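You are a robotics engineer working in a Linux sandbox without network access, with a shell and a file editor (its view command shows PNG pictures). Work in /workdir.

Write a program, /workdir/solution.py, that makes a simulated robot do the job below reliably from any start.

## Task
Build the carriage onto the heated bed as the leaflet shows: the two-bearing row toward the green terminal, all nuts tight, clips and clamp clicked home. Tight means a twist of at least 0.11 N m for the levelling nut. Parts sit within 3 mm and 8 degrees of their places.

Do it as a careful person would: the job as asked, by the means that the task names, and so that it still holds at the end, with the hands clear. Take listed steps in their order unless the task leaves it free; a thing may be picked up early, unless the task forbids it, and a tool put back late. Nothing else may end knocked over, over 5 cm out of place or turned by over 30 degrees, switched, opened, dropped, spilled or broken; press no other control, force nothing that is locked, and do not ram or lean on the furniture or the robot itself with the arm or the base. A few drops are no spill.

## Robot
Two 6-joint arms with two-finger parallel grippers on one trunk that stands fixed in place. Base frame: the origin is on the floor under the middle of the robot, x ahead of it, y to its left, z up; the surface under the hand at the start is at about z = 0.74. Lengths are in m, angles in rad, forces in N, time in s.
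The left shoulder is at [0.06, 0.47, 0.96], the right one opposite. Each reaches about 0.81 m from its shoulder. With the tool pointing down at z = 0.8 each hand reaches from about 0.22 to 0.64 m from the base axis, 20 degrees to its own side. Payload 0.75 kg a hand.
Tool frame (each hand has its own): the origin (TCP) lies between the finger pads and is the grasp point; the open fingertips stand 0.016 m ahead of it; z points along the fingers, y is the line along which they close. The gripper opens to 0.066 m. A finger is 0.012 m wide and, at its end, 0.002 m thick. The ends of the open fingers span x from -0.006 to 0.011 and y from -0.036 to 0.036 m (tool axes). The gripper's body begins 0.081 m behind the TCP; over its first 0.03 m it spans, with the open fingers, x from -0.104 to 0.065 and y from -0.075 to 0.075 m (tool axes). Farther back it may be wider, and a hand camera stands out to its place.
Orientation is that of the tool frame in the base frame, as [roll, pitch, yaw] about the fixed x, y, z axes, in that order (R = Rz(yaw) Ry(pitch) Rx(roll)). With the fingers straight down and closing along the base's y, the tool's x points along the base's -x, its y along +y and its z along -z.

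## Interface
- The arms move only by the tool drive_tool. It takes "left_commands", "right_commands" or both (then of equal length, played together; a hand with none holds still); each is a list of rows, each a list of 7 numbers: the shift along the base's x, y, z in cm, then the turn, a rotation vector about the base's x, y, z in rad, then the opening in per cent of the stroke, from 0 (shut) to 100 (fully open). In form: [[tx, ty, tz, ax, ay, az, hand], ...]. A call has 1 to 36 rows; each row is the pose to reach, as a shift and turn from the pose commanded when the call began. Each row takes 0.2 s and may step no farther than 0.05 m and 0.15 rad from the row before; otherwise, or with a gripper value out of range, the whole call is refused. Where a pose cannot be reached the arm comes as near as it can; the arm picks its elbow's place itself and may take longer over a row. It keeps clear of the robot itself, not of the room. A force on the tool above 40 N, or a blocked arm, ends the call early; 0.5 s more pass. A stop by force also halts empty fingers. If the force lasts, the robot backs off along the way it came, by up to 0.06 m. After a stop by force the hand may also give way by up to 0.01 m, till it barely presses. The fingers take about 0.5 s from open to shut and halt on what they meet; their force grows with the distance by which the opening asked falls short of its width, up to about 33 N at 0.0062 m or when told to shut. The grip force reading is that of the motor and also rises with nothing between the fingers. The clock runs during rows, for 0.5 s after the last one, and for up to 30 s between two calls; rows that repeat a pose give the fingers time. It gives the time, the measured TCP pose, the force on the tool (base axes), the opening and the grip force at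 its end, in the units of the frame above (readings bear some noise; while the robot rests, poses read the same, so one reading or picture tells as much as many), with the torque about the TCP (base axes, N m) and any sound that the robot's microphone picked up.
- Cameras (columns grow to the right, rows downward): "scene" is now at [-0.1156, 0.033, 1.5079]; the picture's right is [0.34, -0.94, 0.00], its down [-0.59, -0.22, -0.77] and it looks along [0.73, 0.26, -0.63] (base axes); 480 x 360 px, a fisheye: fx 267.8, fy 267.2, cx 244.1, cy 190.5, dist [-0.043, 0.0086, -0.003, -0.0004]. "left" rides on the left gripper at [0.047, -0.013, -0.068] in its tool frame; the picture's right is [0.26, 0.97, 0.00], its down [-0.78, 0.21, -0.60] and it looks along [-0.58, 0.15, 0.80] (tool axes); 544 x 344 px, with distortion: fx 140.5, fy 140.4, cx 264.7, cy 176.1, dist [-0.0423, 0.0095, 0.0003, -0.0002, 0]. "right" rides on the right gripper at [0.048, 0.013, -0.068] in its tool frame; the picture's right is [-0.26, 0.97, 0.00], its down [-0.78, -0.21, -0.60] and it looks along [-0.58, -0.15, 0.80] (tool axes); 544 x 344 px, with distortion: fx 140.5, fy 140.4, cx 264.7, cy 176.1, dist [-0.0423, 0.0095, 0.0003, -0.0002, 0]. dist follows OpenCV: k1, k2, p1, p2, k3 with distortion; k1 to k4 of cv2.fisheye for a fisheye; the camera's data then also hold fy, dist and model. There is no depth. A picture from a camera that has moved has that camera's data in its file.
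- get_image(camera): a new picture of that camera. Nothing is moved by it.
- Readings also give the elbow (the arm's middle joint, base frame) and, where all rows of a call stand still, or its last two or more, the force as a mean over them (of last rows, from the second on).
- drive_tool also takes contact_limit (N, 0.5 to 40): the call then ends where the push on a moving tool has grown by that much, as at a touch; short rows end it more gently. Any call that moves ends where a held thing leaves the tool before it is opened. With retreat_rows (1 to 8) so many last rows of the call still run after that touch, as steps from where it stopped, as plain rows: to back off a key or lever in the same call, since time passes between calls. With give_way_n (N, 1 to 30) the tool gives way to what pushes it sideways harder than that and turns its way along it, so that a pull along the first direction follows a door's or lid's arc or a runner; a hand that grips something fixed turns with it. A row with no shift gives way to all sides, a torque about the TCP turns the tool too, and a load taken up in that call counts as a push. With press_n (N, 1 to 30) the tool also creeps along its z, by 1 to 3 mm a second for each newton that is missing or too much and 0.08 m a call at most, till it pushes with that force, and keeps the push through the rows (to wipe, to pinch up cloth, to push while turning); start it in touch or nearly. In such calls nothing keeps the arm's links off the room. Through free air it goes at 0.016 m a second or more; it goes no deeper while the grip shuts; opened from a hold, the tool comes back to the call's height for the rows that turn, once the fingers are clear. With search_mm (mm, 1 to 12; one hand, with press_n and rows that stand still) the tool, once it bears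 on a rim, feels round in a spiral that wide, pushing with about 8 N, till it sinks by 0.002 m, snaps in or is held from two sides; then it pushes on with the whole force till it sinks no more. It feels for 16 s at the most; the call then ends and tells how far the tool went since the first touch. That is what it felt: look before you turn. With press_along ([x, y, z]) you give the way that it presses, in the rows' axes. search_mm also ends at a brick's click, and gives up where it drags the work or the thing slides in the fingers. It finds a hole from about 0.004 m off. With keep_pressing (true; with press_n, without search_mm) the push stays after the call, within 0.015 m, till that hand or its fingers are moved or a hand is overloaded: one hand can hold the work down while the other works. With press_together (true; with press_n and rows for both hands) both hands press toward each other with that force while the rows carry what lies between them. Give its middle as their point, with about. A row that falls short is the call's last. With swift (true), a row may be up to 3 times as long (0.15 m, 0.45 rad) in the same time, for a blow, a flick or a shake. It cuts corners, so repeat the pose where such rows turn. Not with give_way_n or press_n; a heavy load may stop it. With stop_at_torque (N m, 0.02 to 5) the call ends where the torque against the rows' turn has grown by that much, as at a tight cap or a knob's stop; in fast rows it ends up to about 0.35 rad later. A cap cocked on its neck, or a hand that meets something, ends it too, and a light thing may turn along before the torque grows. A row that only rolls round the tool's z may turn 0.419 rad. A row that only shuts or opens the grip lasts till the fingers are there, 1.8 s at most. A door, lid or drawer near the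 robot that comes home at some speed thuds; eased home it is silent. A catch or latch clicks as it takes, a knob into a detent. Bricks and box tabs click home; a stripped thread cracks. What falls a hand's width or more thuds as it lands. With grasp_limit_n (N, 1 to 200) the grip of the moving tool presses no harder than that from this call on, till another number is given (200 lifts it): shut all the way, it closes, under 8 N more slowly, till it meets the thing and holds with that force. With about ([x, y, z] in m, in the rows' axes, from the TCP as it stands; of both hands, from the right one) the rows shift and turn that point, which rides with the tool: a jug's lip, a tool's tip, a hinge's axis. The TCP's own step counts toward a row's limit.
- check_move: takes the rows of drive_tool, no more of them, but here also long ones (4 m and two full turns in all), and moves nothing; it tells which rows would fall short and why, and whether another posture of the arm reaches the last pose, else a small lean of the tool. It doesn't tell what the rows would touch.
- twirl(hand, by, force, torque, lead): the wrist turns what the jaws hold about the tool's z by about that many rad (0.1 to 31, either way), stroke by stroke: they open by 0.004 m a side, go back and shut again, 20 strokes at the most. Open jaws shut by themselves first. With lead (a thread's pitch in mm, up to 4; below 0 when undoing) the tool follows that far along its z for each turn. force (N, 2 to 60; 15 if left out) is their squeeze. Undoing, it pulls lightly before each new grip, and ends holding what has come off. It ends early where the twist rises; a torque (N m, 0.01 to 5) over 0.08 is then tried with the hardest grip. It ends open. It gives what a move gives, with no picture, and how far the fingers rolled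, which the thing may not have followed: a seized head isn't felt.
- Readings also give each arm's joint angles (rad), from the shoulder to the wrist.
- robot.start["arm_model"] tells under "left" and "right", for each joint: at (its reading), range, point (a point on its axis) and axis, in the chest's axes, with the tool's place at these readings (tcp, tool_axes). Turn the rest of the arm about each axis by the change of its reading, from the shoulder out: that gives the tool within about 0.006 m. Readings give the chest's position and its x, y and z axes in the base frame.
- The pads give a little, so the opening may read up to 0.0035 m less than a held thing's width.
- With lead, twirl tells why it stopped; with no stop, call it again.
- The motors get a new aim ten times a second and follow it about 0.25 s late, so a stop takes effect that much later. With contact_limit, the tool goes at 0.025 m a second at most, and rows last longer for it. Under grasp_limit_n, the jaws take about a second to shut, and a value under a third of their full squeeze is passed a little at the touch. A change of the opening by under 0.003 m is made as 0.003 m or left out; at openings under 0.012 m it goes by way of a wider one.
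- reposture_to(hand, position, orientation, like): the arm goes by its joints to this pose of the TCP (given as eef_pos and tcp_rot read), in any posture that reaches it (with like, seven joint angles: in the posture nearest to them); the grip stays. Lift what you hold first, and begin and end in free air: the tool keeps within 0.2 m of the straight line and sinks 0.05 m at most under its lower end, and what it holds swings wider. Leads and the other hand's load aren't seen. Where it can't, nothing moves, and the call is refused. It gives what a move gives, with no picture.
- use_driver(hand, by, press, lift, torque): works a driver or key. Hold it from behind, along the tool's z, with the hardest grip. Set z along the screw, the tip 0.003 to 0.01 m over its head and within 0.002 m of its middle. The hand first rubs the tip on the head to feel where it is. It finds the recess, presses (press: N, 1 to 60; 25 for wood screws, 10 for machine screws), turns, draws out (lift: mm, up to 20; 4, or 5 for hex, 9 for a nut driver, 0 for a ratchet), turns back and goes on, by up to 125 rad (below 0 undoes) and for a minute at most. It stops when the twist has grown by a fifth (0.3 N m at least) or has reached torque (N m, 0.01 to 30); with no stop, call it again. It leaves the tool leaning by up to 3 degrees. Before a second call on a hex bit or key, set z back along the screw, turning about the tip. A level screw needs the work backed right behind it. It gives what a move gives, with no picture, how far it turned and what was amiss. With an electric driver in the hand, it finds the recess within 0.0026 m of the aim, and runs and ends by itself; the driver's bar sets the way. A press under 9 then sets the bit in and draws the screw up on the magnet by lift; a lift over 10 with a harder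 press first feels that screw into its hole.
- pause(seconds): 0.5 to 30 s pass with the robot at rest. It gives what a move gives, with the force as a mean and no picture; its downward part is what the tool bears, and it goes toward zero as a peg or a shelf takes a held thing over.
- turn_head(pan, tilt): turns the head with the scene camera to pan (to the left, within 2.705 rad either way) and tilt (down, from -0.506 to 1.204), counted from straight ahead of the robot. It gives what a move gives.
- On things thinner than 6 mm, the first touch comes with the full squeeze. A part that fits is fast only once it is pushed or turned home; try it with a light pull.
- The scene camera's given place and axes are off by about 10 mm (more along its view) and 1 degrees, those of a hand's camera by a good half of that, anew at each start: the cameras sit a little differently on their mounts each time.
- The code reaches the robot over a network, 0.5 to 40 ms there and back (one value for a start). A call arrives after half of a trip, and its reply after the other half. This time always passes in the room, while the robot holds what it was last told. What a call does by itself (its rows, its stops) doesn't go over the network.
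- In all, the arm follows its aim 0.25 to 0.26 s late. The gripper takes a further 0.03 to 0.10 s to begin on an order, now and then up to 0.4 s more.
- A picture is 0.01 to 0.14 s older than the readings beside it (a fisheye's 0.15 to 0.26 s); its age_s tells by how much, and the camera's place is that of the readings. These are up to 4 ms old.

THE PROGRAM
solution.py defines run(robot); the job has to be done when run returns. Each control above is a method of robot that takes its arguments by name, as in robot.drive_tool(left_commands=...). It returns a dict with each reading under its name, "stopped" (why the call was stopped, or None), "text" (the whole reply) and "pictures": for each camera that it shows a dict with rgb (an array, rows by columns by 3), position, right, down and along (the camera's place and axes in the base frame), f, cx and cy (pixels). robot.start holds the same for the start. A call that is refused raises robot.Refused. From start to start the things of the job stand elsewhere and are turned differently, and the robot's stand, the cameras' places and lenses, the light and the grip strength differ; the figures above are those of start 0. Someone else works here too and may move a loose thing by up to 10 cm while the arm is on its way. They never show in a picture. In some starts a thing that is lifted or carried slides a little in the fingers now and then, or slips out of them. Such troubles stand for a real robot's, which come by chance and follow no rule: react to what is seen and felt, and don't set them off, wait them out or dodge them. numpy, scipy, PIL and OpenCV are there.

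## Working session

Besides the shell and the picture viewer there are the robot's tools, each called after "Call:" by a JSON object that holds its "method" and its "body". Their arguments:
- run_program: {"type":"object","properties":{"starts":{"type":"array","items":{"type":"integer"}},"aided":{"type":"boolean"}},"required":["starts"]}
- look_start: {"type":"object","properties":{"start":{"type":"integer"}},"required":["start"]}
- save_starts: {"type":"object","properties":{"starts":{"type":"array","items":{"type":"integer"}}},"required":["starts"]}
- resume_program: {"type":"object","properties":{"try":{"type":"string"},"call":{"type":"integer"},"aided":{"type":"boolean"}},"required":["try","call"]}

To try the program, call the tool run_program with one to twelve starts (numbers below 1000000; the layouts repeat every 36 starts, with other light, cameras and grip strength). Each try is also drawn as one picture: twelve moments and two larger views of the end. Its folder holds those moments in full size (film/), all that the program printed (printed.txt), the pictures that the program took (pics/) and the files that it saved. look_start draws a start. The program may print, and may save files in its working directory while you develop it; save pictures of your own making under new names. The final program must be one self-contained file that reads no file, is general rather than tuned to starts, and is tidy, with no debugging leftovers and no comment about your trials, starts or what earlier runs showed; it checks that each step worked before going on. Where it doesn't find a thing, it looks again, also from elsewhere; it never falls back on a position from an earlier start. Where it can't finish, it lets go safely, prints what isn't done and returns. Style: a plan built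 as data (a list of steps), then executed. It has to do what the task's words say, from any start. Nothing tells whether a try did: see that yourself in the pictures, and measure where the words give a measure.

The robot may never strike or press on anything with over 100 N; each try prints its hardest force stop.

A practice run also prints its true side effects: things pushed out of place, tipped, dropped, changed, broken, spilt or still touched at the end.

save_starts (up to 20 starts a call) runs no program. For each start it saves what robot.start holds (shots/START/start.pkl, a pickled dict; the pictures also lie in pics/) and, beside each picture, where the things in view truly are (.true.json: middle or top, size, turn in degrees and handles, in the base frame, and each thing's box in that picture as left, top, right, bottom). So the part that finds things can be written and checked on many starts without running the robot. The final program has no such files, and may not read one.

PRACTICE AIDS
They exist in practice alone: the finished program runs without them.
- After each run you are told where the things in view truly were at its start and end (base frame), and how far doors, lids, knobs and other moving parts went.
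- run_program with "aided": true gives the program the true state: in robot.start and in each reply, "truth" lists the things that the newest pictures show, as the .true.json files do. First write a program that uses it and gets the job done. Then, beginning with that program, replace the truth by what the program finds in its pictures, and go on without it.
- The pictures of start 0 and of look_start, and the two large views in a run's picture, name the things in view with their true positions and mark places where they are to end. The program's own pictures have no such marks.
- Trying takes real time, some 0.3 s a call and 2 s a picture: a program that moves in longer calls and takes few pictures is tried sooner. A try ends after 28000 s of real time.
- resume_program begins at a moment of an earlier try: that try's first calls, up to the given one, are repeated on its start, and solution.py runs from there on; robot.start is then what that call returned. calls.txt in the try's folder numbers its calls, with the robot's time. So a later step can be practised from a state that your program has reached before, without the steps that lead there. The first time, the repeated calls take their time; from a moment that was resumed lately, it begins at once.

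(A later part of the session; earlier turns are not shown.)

```bash
cd /workdir && cat src/a_geometry.py src/b_pictures.py
```

```text
from collections import Counter, namedtuple
from copy import copy
from itertools import product

import cv2
import numpy as np
from scipy.ndimage import gaussian_filter1d
from scipy.optimize import linear_sum_assignment
from scipy.spatial import cKDTree
from scipy.spatial.transform import Rotation

# ---------------------------------------------------------------- geometry

TABLE = 0.74
UP = np.array([0.0, 0.0, 1.0])
DOWN = np.diag([-1.0, 1.0, -1.0])          # tool axes with the fingers straight down


def rot_z(a):
    c, s = np.cos(a), np.sin(a)
    return np.array([[c, -s, 0], [s, c, 0], [0, 0, 1.0]])


def rot_y(a):
    c, s = np.cos(a), np.sin(a)
    return np.array([[c, 0, s], [0, 1.0, 0], [-s, 0, c]])


def rot_of(vector):
    return cv2.Rodrigues(np.asarray(vector, float))[0]


def vector_of(R):
    return Rotation.from_matrix(R).as_rotvec()


def wrap(a, period=2 * np.pi):
    return (a + period / 2) % period - period / 2


def norm(v):
    return np.linalg.norm(v, axis=-1)


def heading(a):
    return np.array([np.cos(a), np.sin(a), 0.0])


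class Pose:
    """A place p and axes R (as columns); `a @ b` chains poses or maps points."""

    def __init__(self, p=(0, 0, 0), R=None):
        self.p = np.array(p, float)
        self.R = np.eye(3) if R is None else np.array(R, float)

    def __matmul__(self, other):
        if isinstance(other, Pose):
            return Pose(self.p + self.R @ other.p, self.R @ other.R)
        return np.asarray(other, float) @ self.R.T + self.p

    def inv(self):
        return Pose(-self.R.T @ self.p, self.R.T)

    def shifted(self, d):
        return Pose(self.p + d, self.R)

    def raised(self, h):
        return Pose(self.p + h * UP, self.R)

    def turned(self, vector, about=None):
        Q = rot_of(vector)
        about = self.p if about is None else np.asarray(about, float)
        return Pose(about + Q @ (self.p - about), Q @ self.R)

    def toward(self, other, share):
        turn = rot_of(share * vector_of(other.R @ self.R.T))
        return Pose(self.p + share * (other.p - self.p), turn @ self.R)

    @property
    def yaw(self):
        return np.arctan2(self.R[1, 0], self.R[0, 0])


def flat(x, y, yaw=0.0, z=TABLE):
    return Pose((x, y, z), rot_z(yaw))


def leeway(level, height, tilt, turn):
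    """Rows of shift and turn by which a pose may be off, each as large as is likely."""
    sizes = np.array([level, level, height, tilt, tilt, turn], float)
    return np.diag(sizes)[sizes > 0]


def nudged(pose, motion):
    return pose.turned(motion[3:]).shifted(motion[:3])


def tool_pose(p, yaw, lean=0.0, toward=None):
    """Fingers down at p, the camera looking along yaw, the tips leaning toward a heading."""
    toward = yaw if toward is None else toward
    return Pose(p, rot_of(lean * heading(toward - np.pi / 2)) @ rot_z(yaw) @ DOWN)


# ---------------------------------------------------------------- arm kinematics

SHOULDER = {"left": np.array([0.06, 0.47, 0.96]), "right": np.array([0.06, -0.47, 0.96])}
UPPER_ARM, FOREARM, HAND = np.array([0.0595, 0.0, 0.3]), 0.3, 0.1998
JOINT_LOW = np.array([-3.05, -1.81, 0.40, -3.05, -1.83, -3.05])
JOINT_HIGH = np.array([3.05, 1.245, 3.10, 3.05, 2.19, 3.05])


def forward(side, q):
    upper = rot_z(q[0]) @ rot_y(q[1])
    fore = upper @ rot_y(q[2])
    R = fore @ rot_z(q[3]) @ rot_y(q[4]) @ rot_z(q[5])
    return Pose(SHOULDER[side] + upper @ UPPER_ARM + fore[:, 2] * FOREARM + R[:, 2] * HAND, R)


def inverse(side, pose):
    """Joint angles (elbow up, wrist bent down) for a tool pose, or None."""
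    w = pose.p - pose.R[:, 2] * HAND - SHOULDER[side]
    upper, crank = norm(UPPER_ARM), np.arctan2(UPPER_ARM[0], UPPER_ARM[2])
    c = (w @ w - upper ** 2 - FOREARM ** 2) / (2 * upper * FOREARM)
    if abs(c) > 1:
        return None
    bend = np.arccos(c)
    waist = np.arctan2(w[1], w[0])
    lift = (np.arctan2(norm(w[:2]), w[2]) - crank
            - np.arctan2(FOREARM * np.sin(bend), upper + FOREARM * c))
    M = (rot_z(waist) @ rot_y(lift + bend + crank)).T @ pose.R
    return np.array([waist, lift, bend + crank, np.arctan2(M[1, 2], M[0, 2]),
                     np.arccos(np.clip(M[2, 2], -1, 1)), np.arctan2(M[2, 1], -M[2, 0])])


def read_pose(reply, side):
    R = Rotation.from_euler("xyz", reply[side + "_tcp_rot"]).as_matrix()
    return Pose(reply[side + "_eef_pos"], R)


# ---------------------------------------------------------------- pictures

MAT_SIZE = np.array([0.38, 0.58])
GRID_STEP, GRID_MARGIN = 0.05, 0.0046
MAT_COLOUR = np.array([78.0, 114.0, 84.0])


def is_mat(rgb):
    r, g, b = np.moveaxis(rgb + 1, -1, 0)
    return (g > 1.18 * r) & (g > 1.14 * b)


def is_wood(rgb):
    r, g, b = np.moveaxis(rgb, -1, 0)
    return (r > 1.05 * g) & (r < 1.6 * g) & (g > 1.25 * b) & (r > 120)


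def is_table(rgb):
    return is_mat(rgb) | is_wood(rgb)


def given_pose(picture):
    u, _, v = np.linalg.svd(np.array([picture[k] for k in ("right", "down", "along")], float).T)
    return Pose(picture["position"], u @ v)


class Shot:
    """A picture with its lens and the camera's pose."""

    def __init__(self, picture, pose=None, joints=None):
        self.raw = np.asarray(picture["rgb"], np.uint8)
        self.rgb = self.raw.astype(np.float32)
        self.pose = pose or given_pose(picture)
        self.joints = joints
        self.fisheye = picture["model"] == "fisheye"
        self.f = np.array([picture["f"], picture["fy"]], float)
        self.c = np.array([picture["cx"], picture["cy"]], float) - 0.5
        self.dist = np.array(picture["dist"], float)
        self.size = np.array(self.raw.shape[1::-1])
        self.hidden = np.zeros(self.raw.shape[:2], bool)

    def project(self, points, pose=None):
        pose = pose or self.pose
        c = (points - pose.p) @ pose.R
        n = np.clip(c[..., :2] / np.maximum(c[..., 2:], 1e-4), -4, 4)
        k, r2 = self.dist, (n * n).sum(-1, keepdims=True) + 1e-12
        if self.fisheye:
            a = np.arctan(np.sqrt(r2))
            n = n * a * (1 + k[0] * a ** 2 + k[1] * a ** 4 + k[2] * a ** 6 + k[3] * a ** 8) / np.sqrt(r2)
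        else:
            p = k[[3, 2]]
            n = n * (1 + k[0] * r2 + k[1] * r2 ** 2 + 2 * (n * p).sum(-1, keepdims=True)) + p * r2
        return n * self.f + self.c

    def rays(self, uv):
        K = np.array([[self.f[0], 0, self.c[0]], [0, self.f[1], self.c[1]], [0, 0, 1]])
        uv = np.asarray(uv, float).reshape(-1, 1, 2)
        if self.fisheye:
            n = cv2.fisheye.undistortPoints(uv, K, self.dist)
        else:
            n = cv2.undistortPointsIter(uv, K, self.dist, None, None, (3, 40, 1e-7))
        return np.c_[n.reshape(-1, 2), np.ones(len(uv))] @ self.pose.R.T

    def on_plane(self, uv, z):
        d = self.rays(uv)
        return self.pose.p + d * (z - self.pose.p[2]) / np.minimum(d[:, 2:], -1e-3)

    def inside(self, uv, margin=2):
        return ((uv > margin) & (uv < self.size - 1 - margin)).all(-1)

    def hide(self, points):
        """Mark what a convex body covers."""
        points = points[((points - self.pose.p) @ self.pose.R)[:, 2] > 0.004]
        if len(points):
            mask, hull = self.hidden.astype(np.uint8), cv2.convexHull(np.round(self.project(points)).astype(np.int32))
            self.hidden = cv2.polylines(cv2.fillConvexPoly(mask, hull, 1), [hull], True, 1, 5) > 0

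    def covered(self, bodies):
        """A copy in which these convex bodies are marked."""
        shot = copy(self)
        for points in bodies:
            shot.hide(points)
        return shot

    def shows(self, points):
        uv = self.project(points)
        u, v = np.moveaxis(np.clip(np.round(uv), 0, self.size - 1).astype(int), -1, 0)
        return self.inside(uv) & ~self.hidden[v, u] & ((points - self.pose.p) @ self.pose.R[:, 2] > 0.01)

    @staticmethod
    def sample(image, uv):
        flat_uv = uv.reshape(-1, 2).astype(np.float32)
        count = len(flat_uv)
        padded = np.zeros((count // 512 + 1, 512, 2), np.float32)
        padded.reshape(-1, 2)[:count] = flat_uv
        out = cv2.remap(image, padded, None, cv2.INTER_LINEAR, borderMode=cv2.BORDER_REPLICATE)
        return out.reshape((-1,) + image.shape[2:])[:count].reshape(uv.shape[:-1] + image.shape[2:])

    def profiles(self, image, ends, reach, along=8):
        """Mean profiles of an image across short pieces of line, (n, 2, 3), from their left to their right."""
        share = (np.arange(along)[:, None] + 0.5) / along
        uv = self.project(ends[:, :1] + share * (ends[:, 1:] - ends[:, :1]))
        way = uv[:, -1] - uv[:, 0]
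        normal = way[:, ::-1] * [-1, 1] / (norm(way)[:, None] + 1e-9)
        offsets = np.arange(-reach - 3, reach + 3.01, 0.5)
        spots = uv[:, :, None] + normal[:, None, None] * offsets[:, None]
        return self.sample(image, spots).mean(1), offsets, normal

    def balance(self, mat):
        """Scale the colours so that the mat has its reference colour; False if it is hardly seen."""
        x, y = np.meshgrid(np.arange(0.02, 0.37, 0.006), np.arange(0.02, 0.57, 0.006))
        uv = self.project(mat @ np.c_[x.ravel(), y.ravel(), 0 * x.ravel()])
        uv = uv[self.inside(uv)]
        raw = self.raw.astype(np.float32)
        colours = self.sample(cv2.GaussianBlur(raw, (0, 0), 1.5), uv)
        r, g, b = colours.T
        green = colours[(g > 1.08 * r) & (g > 1.05 * b) & (g > 35) & (g < 2.4 * r) & (b > 0.55 * r)]
        if len(green) < 60:
            return False
        gain = (MAT_COLOUR / np.median(green, 0)).astype(np.float32)
        glare = np.clip((raw - 235) / 15, 0, 1) * (raw.min(2, keepdims=True) > 90)
        self.rgb = raw * (gain + (gain.max() - gain) * glare)
        return True

    def mat_mask(self):
        smooth = cv2.GaussianBlur(self.rgb, (0, 0), 1.2) / MAT_COLOUR.astype(np.float32) + 0.02
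        r, g, b = smooth.transpose(2, 0, 1)
        return (np.abs(r / g - 1) < 0.16) & (np.abs(b / g - 1) < 0.14) & (g > 0.5) & (g < 1.6)


def peaks(response, offsets):
    """Sub-pixel offset, height and index of each row's peak, and whether it is a true peak."""
    rows = np.arange(len(response))
    j = 6 + np.argmax(response[:, 6:-6], 1)
    a, b, c = response[rows, j - 1], response[rows, j], response[rows, j + 1]
    shift = 0.25 * (a - c) / np.minimum(a - 2 * b + c, -1e-9)
    return offsets[j] + np.clip(shift, -0.25, 0.25), b, j, (b >= a) & (b >= c)


def pieces(a, b, length):
    """The line from a to b cut into pieces of about that length, as (n, 2, 3)."""
    points = np.linspace(a, b, max(1, int(round(norm(np.subtract(b, a)) / length))) + 1)
    return np.stack([points[:-1], points[1:]], 1)


def outline(corners, length):
    return np.concatenate([pieces(a, b, length) for a, b in zip(corners, np.roll(corners, -1, 0))])


class Marks:
    """Where pieces of a model's lines were found in one picture."""

    def __init__(self, shot, points, world, offset, normal, weight=1.0):
        self.shot, self.points, self.normal = shot, points, normal
        self.weight = np.broadcast_to(weight, offset.shape)
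        self.uv = shot.project(world) + offset[:, None] * normal

    def errors(self, pose, camera=None):
        miss = self.shot.project(pose @ self.points, camera) - self.uv
        return (miss * self.normal).sum(1) * self.weight


def solve(errors, x, spread, scale, rounds=6):
    """Robust Gauss-Newton; x has a prior of that spread around zero."""
    x = np.array(x, float)
    for _ in range(rounds):
        r = errors(x)
        J = np.stack([(errors(x + 1e-5 * e) - r) / 1e-5 for e in np.eye(len(x))], 1)
        w = 1 / (1 + (r / scale) ** 2) / scale ** 2
        H = J.T @ (J * w[:, None]) + np.diag(1 / np.square(spread))
        step = np.linalg.solve(H, -J.T @ (r * w) - x / np.square(spread))
        x += step
        if np.abs(step).max() < 1e-5:
            break
    return x


# ---------------------------------------------------------------- the mat as a gauge for the arms

MAT_BORDER = outline(np.array([[0, 0, 0], [1, 0, 0], [1, 1, 0], [0, 1, 0]]) * [*MAT_SIZE, 0], 0.02)
MAT_GRID = np.concatenate(
    [pieces((x, 0.0171, 0), (x, 0.5671, 0), 0.025) for x in GRID_MARGIN + GRID_STEP * np.arange(1, 8)]
    + [pieces((0.0171, y, 0), (0.3671, y, 0), 0.025) for y in GRID_MARGIN + GRID_STEP * np.arange(1, 12)])


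def in_view(shot, pose, ends, farthest, shortest=5):
    world = pose @ ends
    uv = shot.project(world)
    keep = (shot.inside(uv, 4).all(1) & (norm(world.mean(1) - shot.pose.p) < farthest)
            & (norm(uv[:, 1] - uv[:, 0]) > shortest))
    return ends[keep], world[keep]


def border_marks(shot, mat, reach):
    """The mat's edge against the wooden table."""
    ends, world = in_view(shot, mat, MAT_BORDER, 0.45, 3)
    colours, offsets, normal = shot.profiles(shot.rgb, world, reach)
    response = gaussian_filter1d(colours[..., 0], 1.5, order=1)
    response *= np.roll(is_mat(colours) & (colours[..., 1] > 50), 6, 1) * np.roll(is_wood(colours), -5, 1)
    offset, height, _, found = peaks(response, offsets)
    k = found & (height > 4)
    return Marks(shot, ends[k].mean(1), world[k].mean(1), offset[k], normal[k], 0.4)


def grid_marks(shot, mat, reach):
    """The faint lines printed on the mat."""
    if not hasattr(shot, "ridges"):
        clear = cv2.erode(shot.mat_mask().astype(np.uint8), np.ones((5, 5))).astype(np.float32)
        level = np.log(shot.rgb.sum(2) + 10)
        around = cv2.GaussianBlur(level * clear, (0, 0), 3.5) / (cv2.GaussianBlur(clear, (0, 0), 3.5) + 1e-6)
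        shot.ridges = np.dstack([(level - around) * clear, clear]).astype(np.float16)
    ends, world = in_view(shot, mat, MAT_GRID, 0.26, 8)
    both, offsets, normal = shot.profiles(shot.ridges.astype(np.float32), world, reach, 24)
    offset, height, j, found = peaks(gaussian_filter1d(both[..., 0], 1.8), offsets)
    clear = np.take_along_axis(both[..., 1], j[:, None] + np.arange(-4, 5), 1).min(1) > 0.75
    k = found & clear & (height > 0.005)
    return Marks(shot, ends[k].mean(1), world[k].mean(1), offset[k], normal[k], np.minimum(height[k] / 0.02, 1))


def find_mat(shot):
    """The mat's pose from a scene picture, to a centimetre or two, or None."""
    step = 0.004
    x, y = np.meshgrid(np.arange(0.1, 0.9, step), np.arange(-0.6, 0.6, step), indexing="ij")
    r, g, b = np.moveaxis(shot.sample(shot.rgb, shot.project(np.dstack([x, y, 0 * x + TABLE]))), 2, 0)
    green = ((g > 1.12 * r) & (g > 1.08 * b) & (g > 35)).astype(np.float32)
    best = (0.2, None)
    size = np.round(MAT_SIZE / step).astype(int)
    for yaw in np.radians(np.arange(-12, 13, 2)):
        turn = cv2.getRotationMatrix2D((green.shape[1] / 2, green.shape[0] / 2), -np.degrees(yaw), 1)
        turned = cv2.warpAffine(green, turn, green.shape[::-1])
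        fill = cv2.matchTemplate(turned, np.ones(size, np.float32), cv2.TM_CCORR) / size.prod()
        if fill.max() > best[0]:
            rows, cols = np.nonzero(fill > 0.997 * fill.max())
            col, row = cv2.invertAffineTransform(turn) @ [cols.mean(), rows.mean(), 1]
            best = (fill.max(), flat(0.1 + (row - 0.5) * step, -0.6 + (col - 0.5) * step, yaw))
    return best[1]


class Calibration:
    """An arm's joint offsets, its sag, its stand's lean and its camera's seat on the hand."""

    SPREAD = np.r_[0.02, 0.01, 0.01, 0.05, 0.05, 0.05, [0.008] * 3, 0.005, 0.005, 0.012,
                   0.005, 0.005, [0.002] * 3, 0.003, 0.003]

    def __init__(self, side, picture, tool):
        self.side, self.nominal = side, tool.inv() @ given_pose(picture)
        self.set(np.zeros(len(self.SPREAD)))

    def set(self, x):
        self.x = x
        self.mount = Pose(self.nominal.p + self.nominal.R @ x[9:12], self.nominal.R @ rot_of(x[6:9]))
        self.stand = Pose().turned([x[12], x[13], 0], SHOULDER[self.side]).shifted(x[14:17])

    def offsets(self, q):
        load = np.sin([q[1] + 0.2, q[1] + q[2]])
        return self.x[:6] + [0, self.x[17] * load[0], self.x[18] * load[1], 0, 0, 0]

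    def tool(self, joints):
        return self.stand @ forward(self.side, joints + self.offsets(joints))

    def camera(self, joints):
        return self.tool(joints) @ self.mount

    def joints_for(self, pose):
        q = inverse(self.side, self.stand.inv() @ pose)
        return None if q is None else q - self.offsets(q)


def calibrate(rigs, shots, rough_mat, reaches=(45, 25, 12, 6, 5, 3, 2, 2)):
    """Fit the arms' calibrations and the mat's pose to the mat's lines; gives the mat and the share that fits."""
    spread = np.concatenate([rig.SPREAD for rig in rigs] + [[0.03, 0.03, 0.05]])

    def unpack(x):
        for rig, part in zip(rigs, np.split(x[:-3], len(rigs))):
            rig.set(part)
        return flat(*(rough_mat.p[:2] + x[-3:-1]), rough_mat.yaw + x[-1])

    def errors(x):
        mat = unpack(x)
        return np.concatenate([m.errors(mat, rig.camera(m.shot.joints)) for rig, m in marks])

    x = np.concatenate([rig.x for rig in rigs] + [np.zeros(3)])
    for reach in reaches:
        mat, marks = unpack(x), []
        for rig in rigs:
            for shot in shots[rig.side]:
                shot.pose = rig.camera(shot.joints)
                if reach > 10:
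                    shot.balance(mat)
                marks.append((rig, border_marks(shot, mat, reach)))
                if reach < 6:
                    marks.append((rig, grid_marks(shot, mat, reach)))
        x = solve(errors, x, spread, max(0.25, reach / 10), 4)
    good = np.abs(errors(x)) < 0.5
    return unpack(x), good.mean() if good.sum() > 200 else 0.0
```

```bash
cd /workdir && cat src/c_parts.py
```

```text
# ---------------------------------------------------------------- shapes of the small parts

def prism(section, low, high, axis=2, tone=1.0):
    """Faces (corners in mm, tone) of an anticlockwise section drawn out along an axis."""
    rings = [np.roll(np.c_[section, np.full(len(section), z)], axis + 1, 1) for z in (low, high)]
    sides = [np.array([rings[0][i - 1], rings[0][i], rings[1][i], rings[1][i - 1]]) for i in range(len(section))]
    return [(face, tone) for face in [rings[0][::-1], rings[1]] + sides]


def disc(radius, count=16, lobes=0.0):
    a = np.arange(count) * 2 * np.pi / count
    return np.c_[np.cos(a), np.sin(a)] * (radius + lobes * np.cos(12 * a))[:, None]


def rectangle(x0, x1, y0, y1):
    return np.array([[x0, y0], [x1, y0], [x1, y1], [x0, y1]], float)


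def cloud(faces, step=3.0):
    """Points (m) along the faces' edges and diagonals."""
    lines = [(a, b) for face, _ in faces for i, a in enumerate(face) for b in (face[i - 1], face.mean(0))]
    points = np.concatenate([np.linspace(a, b, int(norm(b - a) / step) + 2) for a, b in lines])
    return points[np.unique(np.round(points / step * 1.5), axis=0, return_index=True)[1]] / 1000


def redness(rgb):
    r, g, b = np.moveaxis(rgb, -1, 0)
    return r - 1.35 * g


def tealness(rgb):
    r, g, b = np.moveaxis(rgb, -1, 0)
    return np.minimum((g + b) / 2 - 1.45 * r, 4 * g - 3.6 * b)


def yellowness(rgb):
    r, g, b = np.moveaxis(rgb, -1, 0)
    return np.minimum(r, 3 * g - 2 * r) - 1.5 * b


def greyness(rgb):
    r, g, b = np.moveaxis(rgb, -1, 0)
    return 4 * np.minimum(b - 0.76 * g, r - 0.84 * g)


class Kind:
    """A kind of small part: its faces and colour, and the ways it can lie on the table."""

    def __init__(self, name, count, colour, faces, marks, rests):
        self.name, self.count, self.colour = name, count, colour
        self.points = cloud(faces)
        self.radius = norm(self.points).max()
        self.rests = [Pose(-(self.points @ R[2]).min() * UP, R) for R in map(rot_of, rests)]
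        self.layers = np.r_[np.zeros(len(faces)), np.ones(len(marks))]
        faces, tones = zip(*(faces + marks))
        self.corners = np.concatenate(faces) / 1000
        self.splits = np.cumsum([len(face) for face in faces])[:-1]
        self.middles = np.array([face.mean(0) for face in faces]) / 1000
        normals = np.array([np.cross(face, np.roll(face, -1, 0)).sum(0) for face in faces])
        self.normals = normals / norm(normals)[:, None]
        shades = np.eye(len(faces)) if colour is greyness else np.c_[np.ones(len(faces)), self.normals] * np.c_[list(tones)]
        self.paints = np.pad(np.c_[np.ones(len(faces)), shades], ((1, 0), (0, 0))).astype(np.float32)

    def draw(self, shot, pose, corner, size, fine=4):
        """The part in a window of a picture: per pixel its cover, then the terms of its shading."""
        rays = self.middles - pose.inv() @ shot.pose.p
        uv = np.round(((shot.project(pose @ self.corners) - corner + 0.5) * fine - 0.5) * 16).astype(np.int32)
        outlines = np.split(uv, self.splits)
        labels = np.zeros((size[1] * fine, size[0] * fine), np.uint8)
        for i in np.argsort(self.layers - norm(rays)):
            if rays[i] @ self.normals[i] < 0:
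                cv2.fillPoly(labels, [outlines[i]], int(i) + 1, cv2.LINE_8, 4)
        return cv2.resize(self.paints.take(labels, 0), tuple(size), interpolation=cv2.INTER_AREA)

    def fit(self, shots, pose, motions, stages=((2.0, 0.008), (1.2, 0.005), (0.7, 0.003), (0.7, 0.003))):
        """Move the pose until the drawn part matches the pictures; gives it and the agreement, 0 to 1."""
        x = np.zeros(len(motions))
        for blur, margin in stages:
            windows = [w for w in (Window(self, s, nudged(pose, x @ motions), blur, margin) for s in shots) if w.shown > 0.3]
            if not windows:
                return pose, 0.0

            def errors(x):
                return np.concatenate([w.errors(nudged(pose, x @ motions)) for w in windows])

            steps = 0.0005 * blur / (norm(motions[:, :3]) + self.radius * norm(motions[:, 3:]))
            J = np.stack([(errors(x + e) - errors(x - e)) / 2 for e in np.diag(steps)], 1) / steps
            change = np.linalg.solve(J.T @ J + 0.002 * np.eye(len(x)), -J.T @ errors(x) - 0.002 * x)
            x = x + np.clip(change, -4 * steps, 4 * steps)
        pose = nudged(pose, x @ motions)
        return pose, np.median([w.agreement(pose) for w in windows])


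QUARTER = np.pi / 2
CLIP_SECTION = np.array([[14.5, -12], [14.5, 12], [-14.5, 12], [-14.5, -12], [-13, -12], [-11, -10], [-11, 8],
                         [11, 8], [11, -10], [13, -12]])
SPACER = Kind("spacer", 4, redness, prism(disc(7.5), -9, 9), prism(disc(2.75, 8), -9, 9, tone=0.1)[:2],
              [(0, 0, 0), (0, QUARTER, 0)])
NUT = Kind("nut", 4, redness, prism(disc(7), -8.5, -1.5) + prism(disc(18.9, 24), -1.5, 8.5),
           prism(disc(4, 8), -8.5, 8.5, tone=0.0)[:2], [(0, 0, 0), (0, np.pi, 0)])
BEARING = Kind("bearing", 3, greyness, prism(disc(7.5), -22.5, 22.5, 0), prism(disc(6, 8), -22.5, 22.5, 0, 0.0)[:2],
               [(0, 0, 0), (0, QUARTER, 0)])
CLIP = Kind("clip", 3, tealness, prism(CLIP_SECTION, -7, 7, 0), [],
            [(0, QUARTER, 0), (0, 0, 0), (0, np.pi, 0), (QUARTER, 0, 0)])
CLAMP = Kind("clamp", 1, yellowness, prism(rectangle(-15, 15, -6, 6), -9, 9),
             prism(rectangle(-9, 9, -3.5, 3.5), -9, 0, tone=0.4)[:1] + prism(rectangle(-15, 15, -1.5, 1.5), 0, 9, tone=0.4)[1:2]
             + prism(rectangle(-1.5, 1.5, 2, 9), -15, 15, 0, 0.4)[:2],
             [(QUARTER, 0, 0), (0, 0, 0), (0, np.pi, 0), (0, QUARTER, 0)])
KINDS = [NUT, SPACER, CLIP, CLAMP, BEARING]


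# ---------------------------------------------------------------- finding the small parts

def blurred(image, sigma):
    return cv2.GaussianBlur(image.astype(np.float32), (0, 0), sigma).reshape(image.shape)


class Window:
    """The surroundings of a part in one picture, to be compared with drawings of it."""

    def __init__(self, kind, shot, pose, blur, margin):
        uv = shot.project(pose @ kind.corners)
        margin = int(margin * shot.f[0] / norm(pose.p - shot.pose.p) + 3)
        self.kind, self.shot, self.blur = kind, shot, blur
        self.corner = np.clip(np.floor(uv.min(0)) - margin, 0, shot.size - 4).astype(int)
        end = np.clip(np.ceil(uv.max(0)) + margin + 1, self.corner + 4, shot.size).astype(int)
        self.size, cut = end - self.corner, np.s_[self.corner[1]:end[1], self.corner[0]:end[0]]
        hull = cv2.convexHull(np.round(uv - self.corner).astype(np.int32))
        inner = cv2.fillConvexPoly(np.zeros(self.size[::-1], np.uint8), hull, 1)
        score = kind.colour(shot.rgb[cut])
        if kind is BEARING:
            self.image, around, seen = shot.rgb[cut], cv2.erode(1 - inner, np.ones((3, 3))), ~shot.hidden[cut]
        else:
            self.image, around = score[..., None], cv2.dilate(score, np.ones((3, 3))) < 0
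            seen = ~shot.hidden[cut] | (cv2.erode(score, np.ones((3, 3))) > 12)
        weight = [blurred(around[..., None] * a, 2) + 1e-3 * blurred(around[..., None] * a, 9) for a in (self.image, 1)]
        self.back = weight[0] / (weight[1] + 1e-9)
        self.shown = (seen * inner).sum() / max(cv2.contourArea(hull), inner.sum(), 1)
        self.used = (seen & (cv2.polylines(inner, [hull], True, 1, 2 * margin) > 0))[..., None]
        self.energy = (self.compare(self.back) ** 2).sum()
        self.scale = np.sqrt(self.energy + 20 * self.used.sum() + 1)

    def compare(self, drawn):
        return blurred((np.maximum(drawn, 0) - np.maximum(self.image, 0)) * self.used, self.blur).ravel()

    def errors(self, pose):
        drawn = blurred(self.kind.draw(self.shot, pose, self.corner, self.size), 0.7 if self.kind is BEARING else 1.0)
        behind = (1 - drawn[..., :1]) * self.back
        used = self.used[..., 0] & (drawn[..., 0] > 0.3)
        A = drawn[used, 1:].astype(float)
        shading = np.linalg.solve(A.T @ A + 0.5 * np.eye(A.shape[1]), A.T @ (self.image - behind)[used])
        return self.compare(drawn[..., 1:] @ shading + behind) / self.scale

    def agreement(self, pose):
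        return (self.energy / self.scale ** 2 - (self.errors(pose) ** 2).sum()) / max(self.energy / self.scale ** 2, 0.7)


def clearest(shots, point, radius, count, farthest=0.3):
    """The nearest pictures that show a ball round the point."""
    ball = point + radius * np.r_[np.eye(3), -np.eye(3)[:2], np.zeros((1, 3))]
    near = [s for s in shots if norm(s.pose.p - point) < farthest and s.shows(ball).all()]
    return sorted(near, key=lambda s: norm(s.pose.p - point))[:count]


def sliding(kind, pose):
    """The motions that show in a part which lies on something level."""
    spins = kind in (SPACER, NUT) and abs(pose.R[2, 2]) > 0.9 or kind is BEARING and abs(pose.R[2, 0]) > 0.9
    return leeway(0.01, 0, 0, 0 if spins else 0.3)


def best_first(fits):
    return sorted(fits, key=lambda fit: -fit[1])


def recognise(kind, shots, spot, rests):
    """The best fitting pose of a part that lies near a spot, and its fit."""
    shots, tried = clearest(shots, spot + rests[0].p, 0.7 * kind.radius, 4), [(Pose(spot) @ rests[0], 0.0)]
    for _ in range(2 * bool(shots)):
        for rest in rests:
            turns = 1 if len(sliding(kind, rest)) == 2 else 16
            centred = rest.shifted(-(rest @ kind.points).mean(0) * [1, 1, 0])
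            poses = [Pose(spot, rot_z(a)) @ centred for a in np.arange(turns) * 2 * np.pi / turns]
            windows = [Window(kind, s, poses[0], 1.5, 0.012) for s in shots]
            poses.sort(key=lambda pose: -sum(w.agreement(pose) for w in windows))
            tried += [kind.fit(shots, pose, sliding(kind, rest)) for pose in poses[:3]]
        tried = best_first(kind.fit(shots, pose, sliding(kind, pose)) for pose, _ in best_first(tried)[:3])
        if not 0.5 < tried[0][1] < 0.93:
            break
        spot = np.r_[(tried[0][0] @ kind.points).mean(0)[:2], spot[2]]
    return tried[0]


class Map:
    """A grid over the table, for pictures laid flat on a level plane."""

    STEP = 0.002
    X, Y = np.meshgrid(np.arange(0.16, 0.84, STEP), np.arange(-0.56, 0.56, STEP), indexing="ij")
    XY = np.dstack([X, Y])

    @staticmethod
    def mosaic(shots, z, farthest=0.3):
        """Each cell's median colour over the pictures that show it; the mat's colour where none does."""
        points = np.dstack([Map.XY, 0 * Map.X + z])
        layers = np.full((len(shots), *points.shape), 999, np.int16)
        for shot, layer in zip(shots, layers):
            near = norm(points - shot.pose.p) < np.minimum(farthest, 2.2 * (shot.pose.p[2] - z))
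            near[near] = shot.shows(points[near])
            layer[near] = shot.sample(shot.rgb, shot.project(points[near])).round()
        layers.sort(0)
        count = (layers < 999).sum(0)[None]
        middle = sum(np.take_along_axis(layers, i, 0)[0] for i in ((count - 1) // 2, count // 2)) / 2
        return np.where(count[0] > 0, middle, MAT_COLOUR).astype(np.float32), count[0, ..., 0] > 0


GRID = np.dstack([Map.XY, 0 * Map.X + TABLE])


def at(layer, points):
    i, j = np.moveaxis(np.clip(np.round(cells(points)), 0, np.array(Map.X.shape) - 1).astype(int), -1, 0)
    return layer[i, j]


def cells(points):
    return (points[..., :2] - Map.XY[0, 0]) / Map.STEP


def find_parts(kind, shots, mosaic, floor, region, rests):
    """Poses and fits of what looks like parts of a kind in a region of the map; best first."""
    blobs = blurred(np.clip(kind.colour(mosaic), 0, 30), 0.55 * kind.radius / Map.STEP) * region
    found = []
    for _ in range(kind.count + 8):
        if blobs.max() < (12 if kind is NUT else 1.5):
            break
        spot = np.dstack([Map.XY, floor]).reshape(-1, 3)[np.argmax(blobs)]
        blobs[norm(Map.XY - spot[:2]) < 1.5 * kind.radius] = 0
        found.append(recognise(kind, shots, spot, rests))
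    return best_first(found)


# ---------------------------------------------------------------- the bed, the plate and the bearings' rack

SCREWS = np.array([[-0.07, -0.07, 0], [0.07, -0.07, 0], [0.07, 0.07, 0], [-0.07, 0.07, 0]])
CRADLES = np.array([[-0.03, 0.03, 0], [0.03, 0.03, 0], [0, -0.03, 0]])
TERMINAL = rectangle(-15, 15, 70, 82)
H_OUTLINE = np.array([[57, -47.5], [57, -83], [83, -83], [83, 83], [57, 83], [57, 47.5]])
CROSS_OUTLINE = np.array([[10, -11], [10, -4], [26, -4], [26, 4], [10, 4], [10, 11]])


def greenness(rgb):
    r, g, b = np.moveaxis(rgb, -1, 0)
    return np.minimum(g - 1.7 * b, g - 1.5 * r)


def lightness(rgb):
    return np.clip(greyness(rgb) / 20, 0, 1) * np.clip((rgb[..., 1] - 85) / 25, 0, 1)


def darkness(rgb):
    return np.clip(greyness(rgb) / 8 + 0.5, 0, 1) * np.clip((115 - rgb[..., 1]) / 25, 0, 1)


class Board:
    """A flat thing: patches (outline in mm, colour test, weight) to find it by, and an outline to fit it by."""

    def __init__(self, name, top, patches, corners):
        self.name, self.top, self.patches, self.count = name, top, patches, 1
        self.edges = outline(np.c_[corners, np.zeros(len(corners))] / 1000, 0.012)

    def locate(self, mosaic, region):
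        """The best matching place in a mosaic, or None."""
        tests = {test: test(mosaic).clip(0, 1).astype(np.float32) for _, test, _ in self.patches}
        best, half = (None, 0.0), 68
        for yaw in np.radians(np.arange(0, 360, 4)):
            stencils = {test: np.zeros((2 * half + 1,) * 2, np.float32) for test in tests}
            for corners, test, weight in self.patches:
                cells = (corners @ rot_z(yaw)[:2, :2].T / 1000 / Map.STEP + half)[:, ::-1]
                cv2.fillPoly(stencils[test], [np.round(cells * 16).astype(np.int32)], weight, cv2.LINE_8, 4)
            total = sum(stencil.clip(0).sum() for stencil in stencils.values())
            fit = sum(cv2.filter2D(tests[t], -1, stencils[t], borderType=cv2.BORDER_CONSTANT) for t in tests) * region / total
            if fit.max() > best[1]:
                best = (flat(*Map.XY.reshape(-1, 2)[np.argmax(fit)], yaw, self.top), fit.max())
        return best[0]

    def marks(self, shot, pose, reach):
        """Where the picture shows the edges that face away from the camera or lie right under it."""
        ends, world = in_view(shot, pose, self.edges, 0.26, 3)
        outward = np.cross(world[:, 1] - world[:, 0], pose.R[:, 2])
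        facing = ((shot.pose.p - world[:, 0]) * outward).sum(1) / norm(outward) / norm(shot.pose.p - world[:, 0])
        keep = shot.shows(world).all(1)
        ends, world, facing = ends[keep], world[keep], facing[keep]
        colours, offsets, normal = shot.profiles(shot.rgb, world, reach)
        response = norm(gaussian_filter1d(np.sqrt(colours + 10), 1.5, axis=1, order=1))
        inner, outer = np.roll(colours, 5, 1), np.roll(colours, -5, 1)
        response *= lightness(inner) > 0.1 if self is PLATE else ~is_table(inner) & is_table(outer)
        offset, height, _, found = peaks(response, offsets)
        weight = np.minimum(height / 0.6, 1) * np.where(facing < 0.1, 1, 0.25)
        k = found & (height > 0.2)
        return Marks(shot, ends[k].mean(1), world[k].mean(1), offset[k], normal[k], weight[k]), ends[k]

    def shown(self, shots, pose):
        """How many pieces of its edges the pictures show, along its x and along its y."""
        views = [(shot, *in_view(shot, pose, self.edges, 0.26, 3)) for shot in shots]
        return sum(ways_of(ends[shot.shows(world).all(1)]) for shot, ends, world in views)

    def fit(self, shots, pose, motions):
        """Move the pose until the edges match the pictures; gives it and the share of those in view that do."""
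        def errors(x):
            return np.concatenate([m.errors(nudged(pose, x @ motions)) for m in marks])

        x = np.zeros(len(motions))
        for reach in (16, 9, 4, 2):
            marks, ends = zip(*(self.marks(shot, nudged(pose, x @ motions), reach) for shot in shots))
            if sum(map(len, ends)) < 8:
                return pose, 0.0
            x = solve(errors, x, np.ones(len(x)), max(0.3, reach / 8), 4)
        found, matching = nudged(pose, x @ motions), np.concatenate(ends)[np.abs(errors(x)) < 0.6]
        self.last = marks  #D
        return found, (ways_of(matching) / np.maximum(self.shown(shots, found), 4)).min()


def ways_of(ends):
    """How many pieces of line run along x and how many along y."""
    return (ends[:, 0, :2] != ends[:, 1, :2]).sum(0)


PLATE_OUTLINE = np.r_[H_OUTLINE, -H_OUTLINE]
CRADLE_OUTLINES = [np.r_[CROSS_OUTLINE, -CROSS_OUTLINE] + 1000 * c[:2] for c in CRADLES]
BED = Board("bed", TABLE + 0.003,
            [(rectangle(-96, 96, -96, 96), darkness, -1), (rectangle(-90, 90, -90, 90), darkness, 1), (TERMINAL, greenness, 10)],
            rectangle(-90, 90, -90, 90))
PLATE = Board("plate", TABLE + 0.0172,
              [(rectangle(-89, 89, -89, 89), lightness, -0.5), (PLATE_OUTLINE, lightness, 1)]
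              + [(c, lightness, -2) for c in CRADLE_OUTLINES] + [(c, darkness, 4) for c in CRADLE_OUTLINES],
              PLATE_OUTLINE)
RACK = Board("rack", TABLE + 0.0045,
             [(rectangle(-68, 68, -34, 34), lightness, -1), (rectangle(-56, 56, -20, 20), lightness, 1)]
             + [(rectangle(x - 7, x + 7, -22, 22), lightness, 1) for x in (-40, 0, 40)],
             rectangle(-56, 56, -20, 20))
```

```bash
cd /workdir && cat src/d_arm.py
```

```text
# ---------------------------------------------------------------- moving an arm

STROKE = 0.066
TRAVEL = TABLE + 0.095                                       # the tool's height on its way over the table
PLAY = np.array([3.5, 12.0, 8.0, 2.0, 3.0, 5.5]) * 1e-3      # half of each joint's dead band
STIFFNESS = np.array([43, 125, 110, 78, 37, 10.4])
ROLL = np.eye(6)[5]
TIP = np.array([0.003, 0, 0.016])
FINGER = np.array([[16, -3, 9, 2], [0, -11, 11, 8], [-20, -18, 15, 16.5], [-48, -26, 26, 25], [-76, -28, 28, 30]])
BODY = np.concatenate([cloud(prism(rectangle(*block[:4]), *block[4:]), 12) for block in (
    (-28, 28, -75, 75, -110, -76), (20, 62, -25, 25, -110, -70),
    (-120, -20, -46, 46, -140, -94), (-40, 40, -40, 40, -240, -110))])
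MOTOR = np.array(list(product((-0.12,), (-0.046, 0.046), (-0.14, -0.094))))
DECK = 0.135                                                 # the robot's own body keeps the hand this far ahead


def finger(opening, sign):
    """Points on a finger in the tool's frame; FINGER holds z, least x, greatest x and thickness in mm."""
    z = np.arange(16, -77, -4.0)
    x0, x1, thick = (np.interp(-z, -FINGER[:, 0], FINGER[:, i]) for i in (1, 2, 3))
    return np.concatenate([np.c_[x0 + a * (x1 - x0), sign * (500 * opening + b * thick), z]
                           for a in (0, 0.25, 0.5, 0.75, 1) for b in (0, 1)]) / 1000


def fingers(*openings):
    return np.concatenate([finger(opening, sign) for opening in openings for sign in (-1, 1)])


class Trouble(Exception):
    """A step did not work out."""


def jacobian(side, q):
    here = forward(side, q).p
    return np.array([forward(side, q + 1e-6 * e).p - here for e in np.eye(6)]).T / 1e-6


def sag(q):
    """How far its own weight pulls each joint off its aim."""
    fore = rot_y(q[1] + q[2])
    wrist = fore @ rot_z(q[3])
    hand = wrist @ rot_y(q[4]) @ rot_z(q[5])
    along, across = np.cross(UP, hand[:, 2]), np.cross(UP, hand[:, 0])
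    return 1e-3 * np.array([0, 27.1 * np.sin(q[1] + 0.196) + 4.0 * fore[0, 2], 9.4 * fore[0, 2] + 1.5 * along[1],
                            (6.4 * along + 2.1 * across) @ fore[:, 2], (4.4 * along + 1.5 * across) @ wrist[:, 1],
                            -16.5 * across @ hand[:, 2]])


def margin_of(q):
    """How far the joints stay from their limits and the wrist from lying straight; negative if out of reach."""
    if q is None:
        return -1.0
    return min((np.minimum(q - JOINT_LOW, JOINT_HIGH - q) * [1, 2.5, 1, 1, 1, 1]).min(), q[4] - 0.25)


def drive(robot, aims, **options):
    """Send joint aims, a list for each arm, as the rows of one call."""
    reply = robot.drive_tool(**{arm.side + "_commands": arm.rows(aims[arm]) for arm in aims}, **options)
    for arm in aims:
        arm.take(reply)
        arm.aim = aims[arm][-1].copy()
        if "is now the measured one" in reply["text"]:
            arm.aim, arm.play, arm.adrift = arm.joints.copy(), np.clip(sag(arm.joints), -PLAY, PLAY), True
    if reply["stopped"] or reply.get("heard"): say("   !", robot.n, reply["stopped"], reply.get("heard"), "is now the measured one" in reply["text"])  #D
    if reply["stopped"]:
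        raise Trouble(reply["stopped"])


class Arm:
    """One arm, steered in true poses through its calibration and the sag and play of its joints."""

    def __init__(self, robot, side):
        self.robot, self.side, self.sign = robot, side, np.sign(SHOULDER[side][1])
        self.rig = Calibration(side, robot.start["pictures"][side], read_pose(robot.start, side))
        self.opening, self.play, self.bias = STROKE, np.zeros(6), np.zeros(6)
        self.load, self.hold, self.sounds, self.adrift = None, None, "", True
        self.trying, self.failed = [], []
        self.take(robot.start)
        self.aim = inverse(side, Pose(forward(side, self.joints - sag(self.joints)).p, DOWN))

    def take(self, reply):
        self.posture = list(reply[self.side + "_joint angles"])
        q = inverse(self.side, read_pose(reply, self.side))
        if q is None:
            mirror = -self.sign
            q = np.array(self.posture)[[0, 1, 3, 4, 5, 6]] * [mirror, 1, 1, mirror, 1, mirror]
        self.joints, self.width = q, reply[self.side + "_width"]
        self.force = np.array(reply[self.side + "_ft_force"])
        self.twist = -np.dot(reply[self.side + "_ft_torque"], self.pose.R[:, 2])
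        self.sounds += str(reply.get("heard") or "")

    @property
    def pose(self):
        return self.rig.tool(self.joints)

    def outward(self, point):
        d = point - SHOULDER[self.side]
        return np.arctan2(d[1], d[0])

    def slack(self, pose):
        return margin_of(self.rig.joints_for(pose))

    def strain(self, pose):
        """How awkward it is to come down from the travel height to this pose."""
        q = self.rig.joints_for(pose)
        slack = margin_of(q) if margin_of(q) < 0.06 else min(margin_of(q), self.slack(above(pose)))
        room = min((pose @ MOTOR)[:, 0].min(), (pose @ [0, 0, -HAND])[0] - 0.09) - DECK
        if slack < 0.06 or room < 0:
            return np.inf
        failures = sum(norm(pose.p - bad.p) < 0.015 and np.abs(pose.R - bad.R).max() < 0.3 for bad in self.failed)
        return 4 * max(0, 0.4 - slack) ** 2 + 0.08 * q[3] ** 2 + 15 * max(0, 0.025 - room) + 0.4 * failures

    def joints_for(self, pose):
        q = self.rig.joints_for(pose)
        if q is None:
            raise Trouble("a pose is out of reach")
        return q

    def rows(self, aims):
        start, poses = forward(self.side, self.aim), [forward(self.side, q) for q in aims]
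        return [[*(100 * (pose.p - start.p)), *vector_of(pose.R @ start.R.T).round(7),
                 100 * min(1.0, self.opening / STROKE)] for pose in poses]

    def drive(self, aims, **options):
        drive(self.robot, {self: aims}, **options)

    def anchor(self):
        """Rows count from the pose last commanded, which a stop leaves unknown: command one outright."""
        pose = forward(self.side, self.aim)
        angles = Rotation.from_matrix(pose.R).as_euler("xyz")
        self.take(self.robot.reposture_to(hand=self.side, position=pose.p.tolist(), orientation=angles.tolist(),
                                          like=self.posture))
        self.adrift = False

    def route(self, start, goal, step):
        """Joint values along a straight line with an even turn and lean; failing that, by the joints, kept aloft."""
        first, last = self.rig.joints_for(start), self.joints_for(goal)
        first = self.joints if first is None else first
        a, b = (Rotation.from_matrix(pose.R @ DOWN).as_euler("ZYX") for pose in (start, goal))
        short = wrap(b[0] - a[0])
        for turn in (short, short - np.sign(short) * 2 * np.pi):
            change = np.r_[turn, (b - a)[1:]]
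            count = int(max(1, np.ceil(norm(goal.p - start.p) / step), np.ceil(norm(change) / 0.11)))
            path = [self.rig.joints_for(Pose(start.p + s * (goal.p - start.p),
                                             Rotation.from_euler("ZYX", a + s * change).as_matrix() @ DOWN))
                    for s in np.arange(1, count + 1) / count]
            least = min(0.02, margin_of(first), margin_of(last)) - 0.001
            if all(margin_of(q) > least for q in path) and np.abs(np.diff([first] + path, axis=0)).max() < 0.7:
                return path
        shape = np.r_[BODY, fingers(self.opening), self.hold @ self.load.kind.points if self.load else BODY]
        floor = min((pose @ shape)[:, 2].min() for pose in (start, goal))
        path = list(np.linspace(first, last, int(np.abs(last - first).sum() / 0.11) + 2)[1:])
        for i, pose in enumerate(map(self.rig.tool, path[:-1])):
            lifted = self.rig.joints_for(pose.raised(max(0, floor - (pose @ shape)[:, 2].min())))
            path[i] = lifted if margin_of(lifted) > 0 and np.abs(lifted - path[i]).max() < 0.7 else path[i]
        say("   joint route", self.side, first, last)  #D
        return path

    def aims(self, path):
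        """The aims that lead along joint values, taking up each joint's play where it turns back."""
        here, aims = self.aim + sag(self.aim) - self.play, [self.aim]
        for q in path:
            self.play, here = np.clip(self.play + 6 * (q - here), -PLAY, PLAY), q
            aim = q - sag(q) + self.play
            a, b = forward(self.side, aims[-1]), forward(self.side, aim)
            rows = int(max(norm(b.p - a.p) / 0.04, norm(vector_of(b.R @ a.R.T)) / 0.135)) + 1
            aims += list(np.linspace(aims[-1], aim, rows + 1)[1:])
        return aims[1:]

    def follow(self, path, rest=0):
        aims = self.aims(path)
        aims += aims[-1:] * rest
        for i in range(0, len(aims), 36):
            self.drive(aims[i:i + 36])

    def move(self, *goals, step=0.03, rest=0):
        """Through free air along straight lines."""
        path, start = [], self.pose
        for goal in goals:
            if norm(goal.p - start.p) + norm(vector_of(goal.R @ start.R.T)) > 1e-4:
                path, start = path + self.route(start, goal, step), goal
        self.follow(path or [self.joints], rest)

    def travel(self, goal, **options):
        """Up to the travel height, across, and down."""
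        here = above(self.pose)
        self.move(here if self.slack(here) > -0.05 else here.shifted(-0.02 * heading(self.outward(here.p))),
                  above(goal), goal, **options)

    def dip(self, goal, run_up=0.008):
        """Come down on the goal, each joint from the same side every time."""
        heights = np.r_[run_up + 0.006, np.linspace(run_up, 0, int(np.ceil(run_up / 0.006)) + 1)]
        path = [self.joints_for(goal.raised(h)) + self.bias for h in heights]
        path[0] = path[0] - [0.008, 0, 0.01 * np.sign(path[-1][2] - path[-2][2]), 0.006, 0, 0.01]
        here, over = self.pose, self.rig.tool(path[0])
        rise = [self.joints_for(here.raised(over.p[2] - here.p[2]))] if here.p[2] < over.p[2] - 0.003 else []
        self.follow(rise + self.route(self.rig.tool(rise[0]) if rise else here, over, 0.03) + path)

    def rehearse(self, goal, times=1):
        """Dip in free air to learn the bias that the next dips have to make up for."""
        self.bias = np.zeros(6)
        for i in range(times):
            self.dip(goal)
            self.bias = self.bias + np.clip(self.joints_for(goal) - self.joints, -0.04, 0.04) / (i + 1)

    def come_down(self, goal, run_up, within):
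        """Dip, and dip again until the tool is that near the goal; gives False if something is in the way."""
        unloaded, self.trying = self.force[2], [goal]
        for again in range(3):
            self.dip(goal, 0.008 if again else run_up)
            show(self, goal, "down")  #D
            miss = self.pose.p - goal.p
            if norm(miss) < within or miss[2] > 0.009 or miss[2] > 0.004 and self.force[2] > unloaded + 5:
                break
            self.bias = self.bias + 0.7 * np.clip(self.joints_for(goal) - self.joints, -0.03, 0.03)
        return miss[2] < 0.004 and norm(miss) < 0.007

    def lower(self, goal):
        """Go on from a dip in a straight line."""
        here = self.rig.tool(self.aim + sag(self.aim) - self.play - self.bias)
        self.follow([q + self.bias for q in self.route(here, goal, 0.005)])

    def press(self, force):
        """Lean down on what is touched by about that much more."""
        harder = jacobian(self.side, self.joints).T @ (-0.6 * force * UP) / STIFFNESS
        self.drive([self.aim + harder / 2, self.aim + harder])

    def relax(self, play=0.0):
        """Aim at where the arm is, so that it no longer presses."""
        if self.adrift:
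            return
        self.play = play * self.play
        aim = self.joints - sag(self.joints) + self.play
        self.drive(list(np.linspace(self.aim, aim, int(np.abs(aim - self.aim).sum() / 0.08) + 2)[1:]))

    def roll(self, angle, **options):
        """Turn the last joint alone, to that angle."""
        by = angle - self.aim[5]
        self.drive(list(np.linspace(self.aim, self.aim + by * ROLL, int(abs(by) / 0.41) + 2)[1:]), **options)

    def grip(self, opening, force=200):
        self.opening = opening
        self.drive([self.aim], grasp_limit_n=force)
        return self.width

    def look(self, mat=None):
        picture = self.robot.get_image(camera=self.side)["pictures"][self.side]
        shot = Shot(picture, self.rig.camera(self.joints), self.joints)
        for sign in (-1, 1):
            shot.hide(self.pose @ finger(self.width, sign))
        if mat:
            shot.balance(mat)
        return shot


def above(pose):
    return pose.raised(max(0, TRAVEL - pose.p[2]))
```

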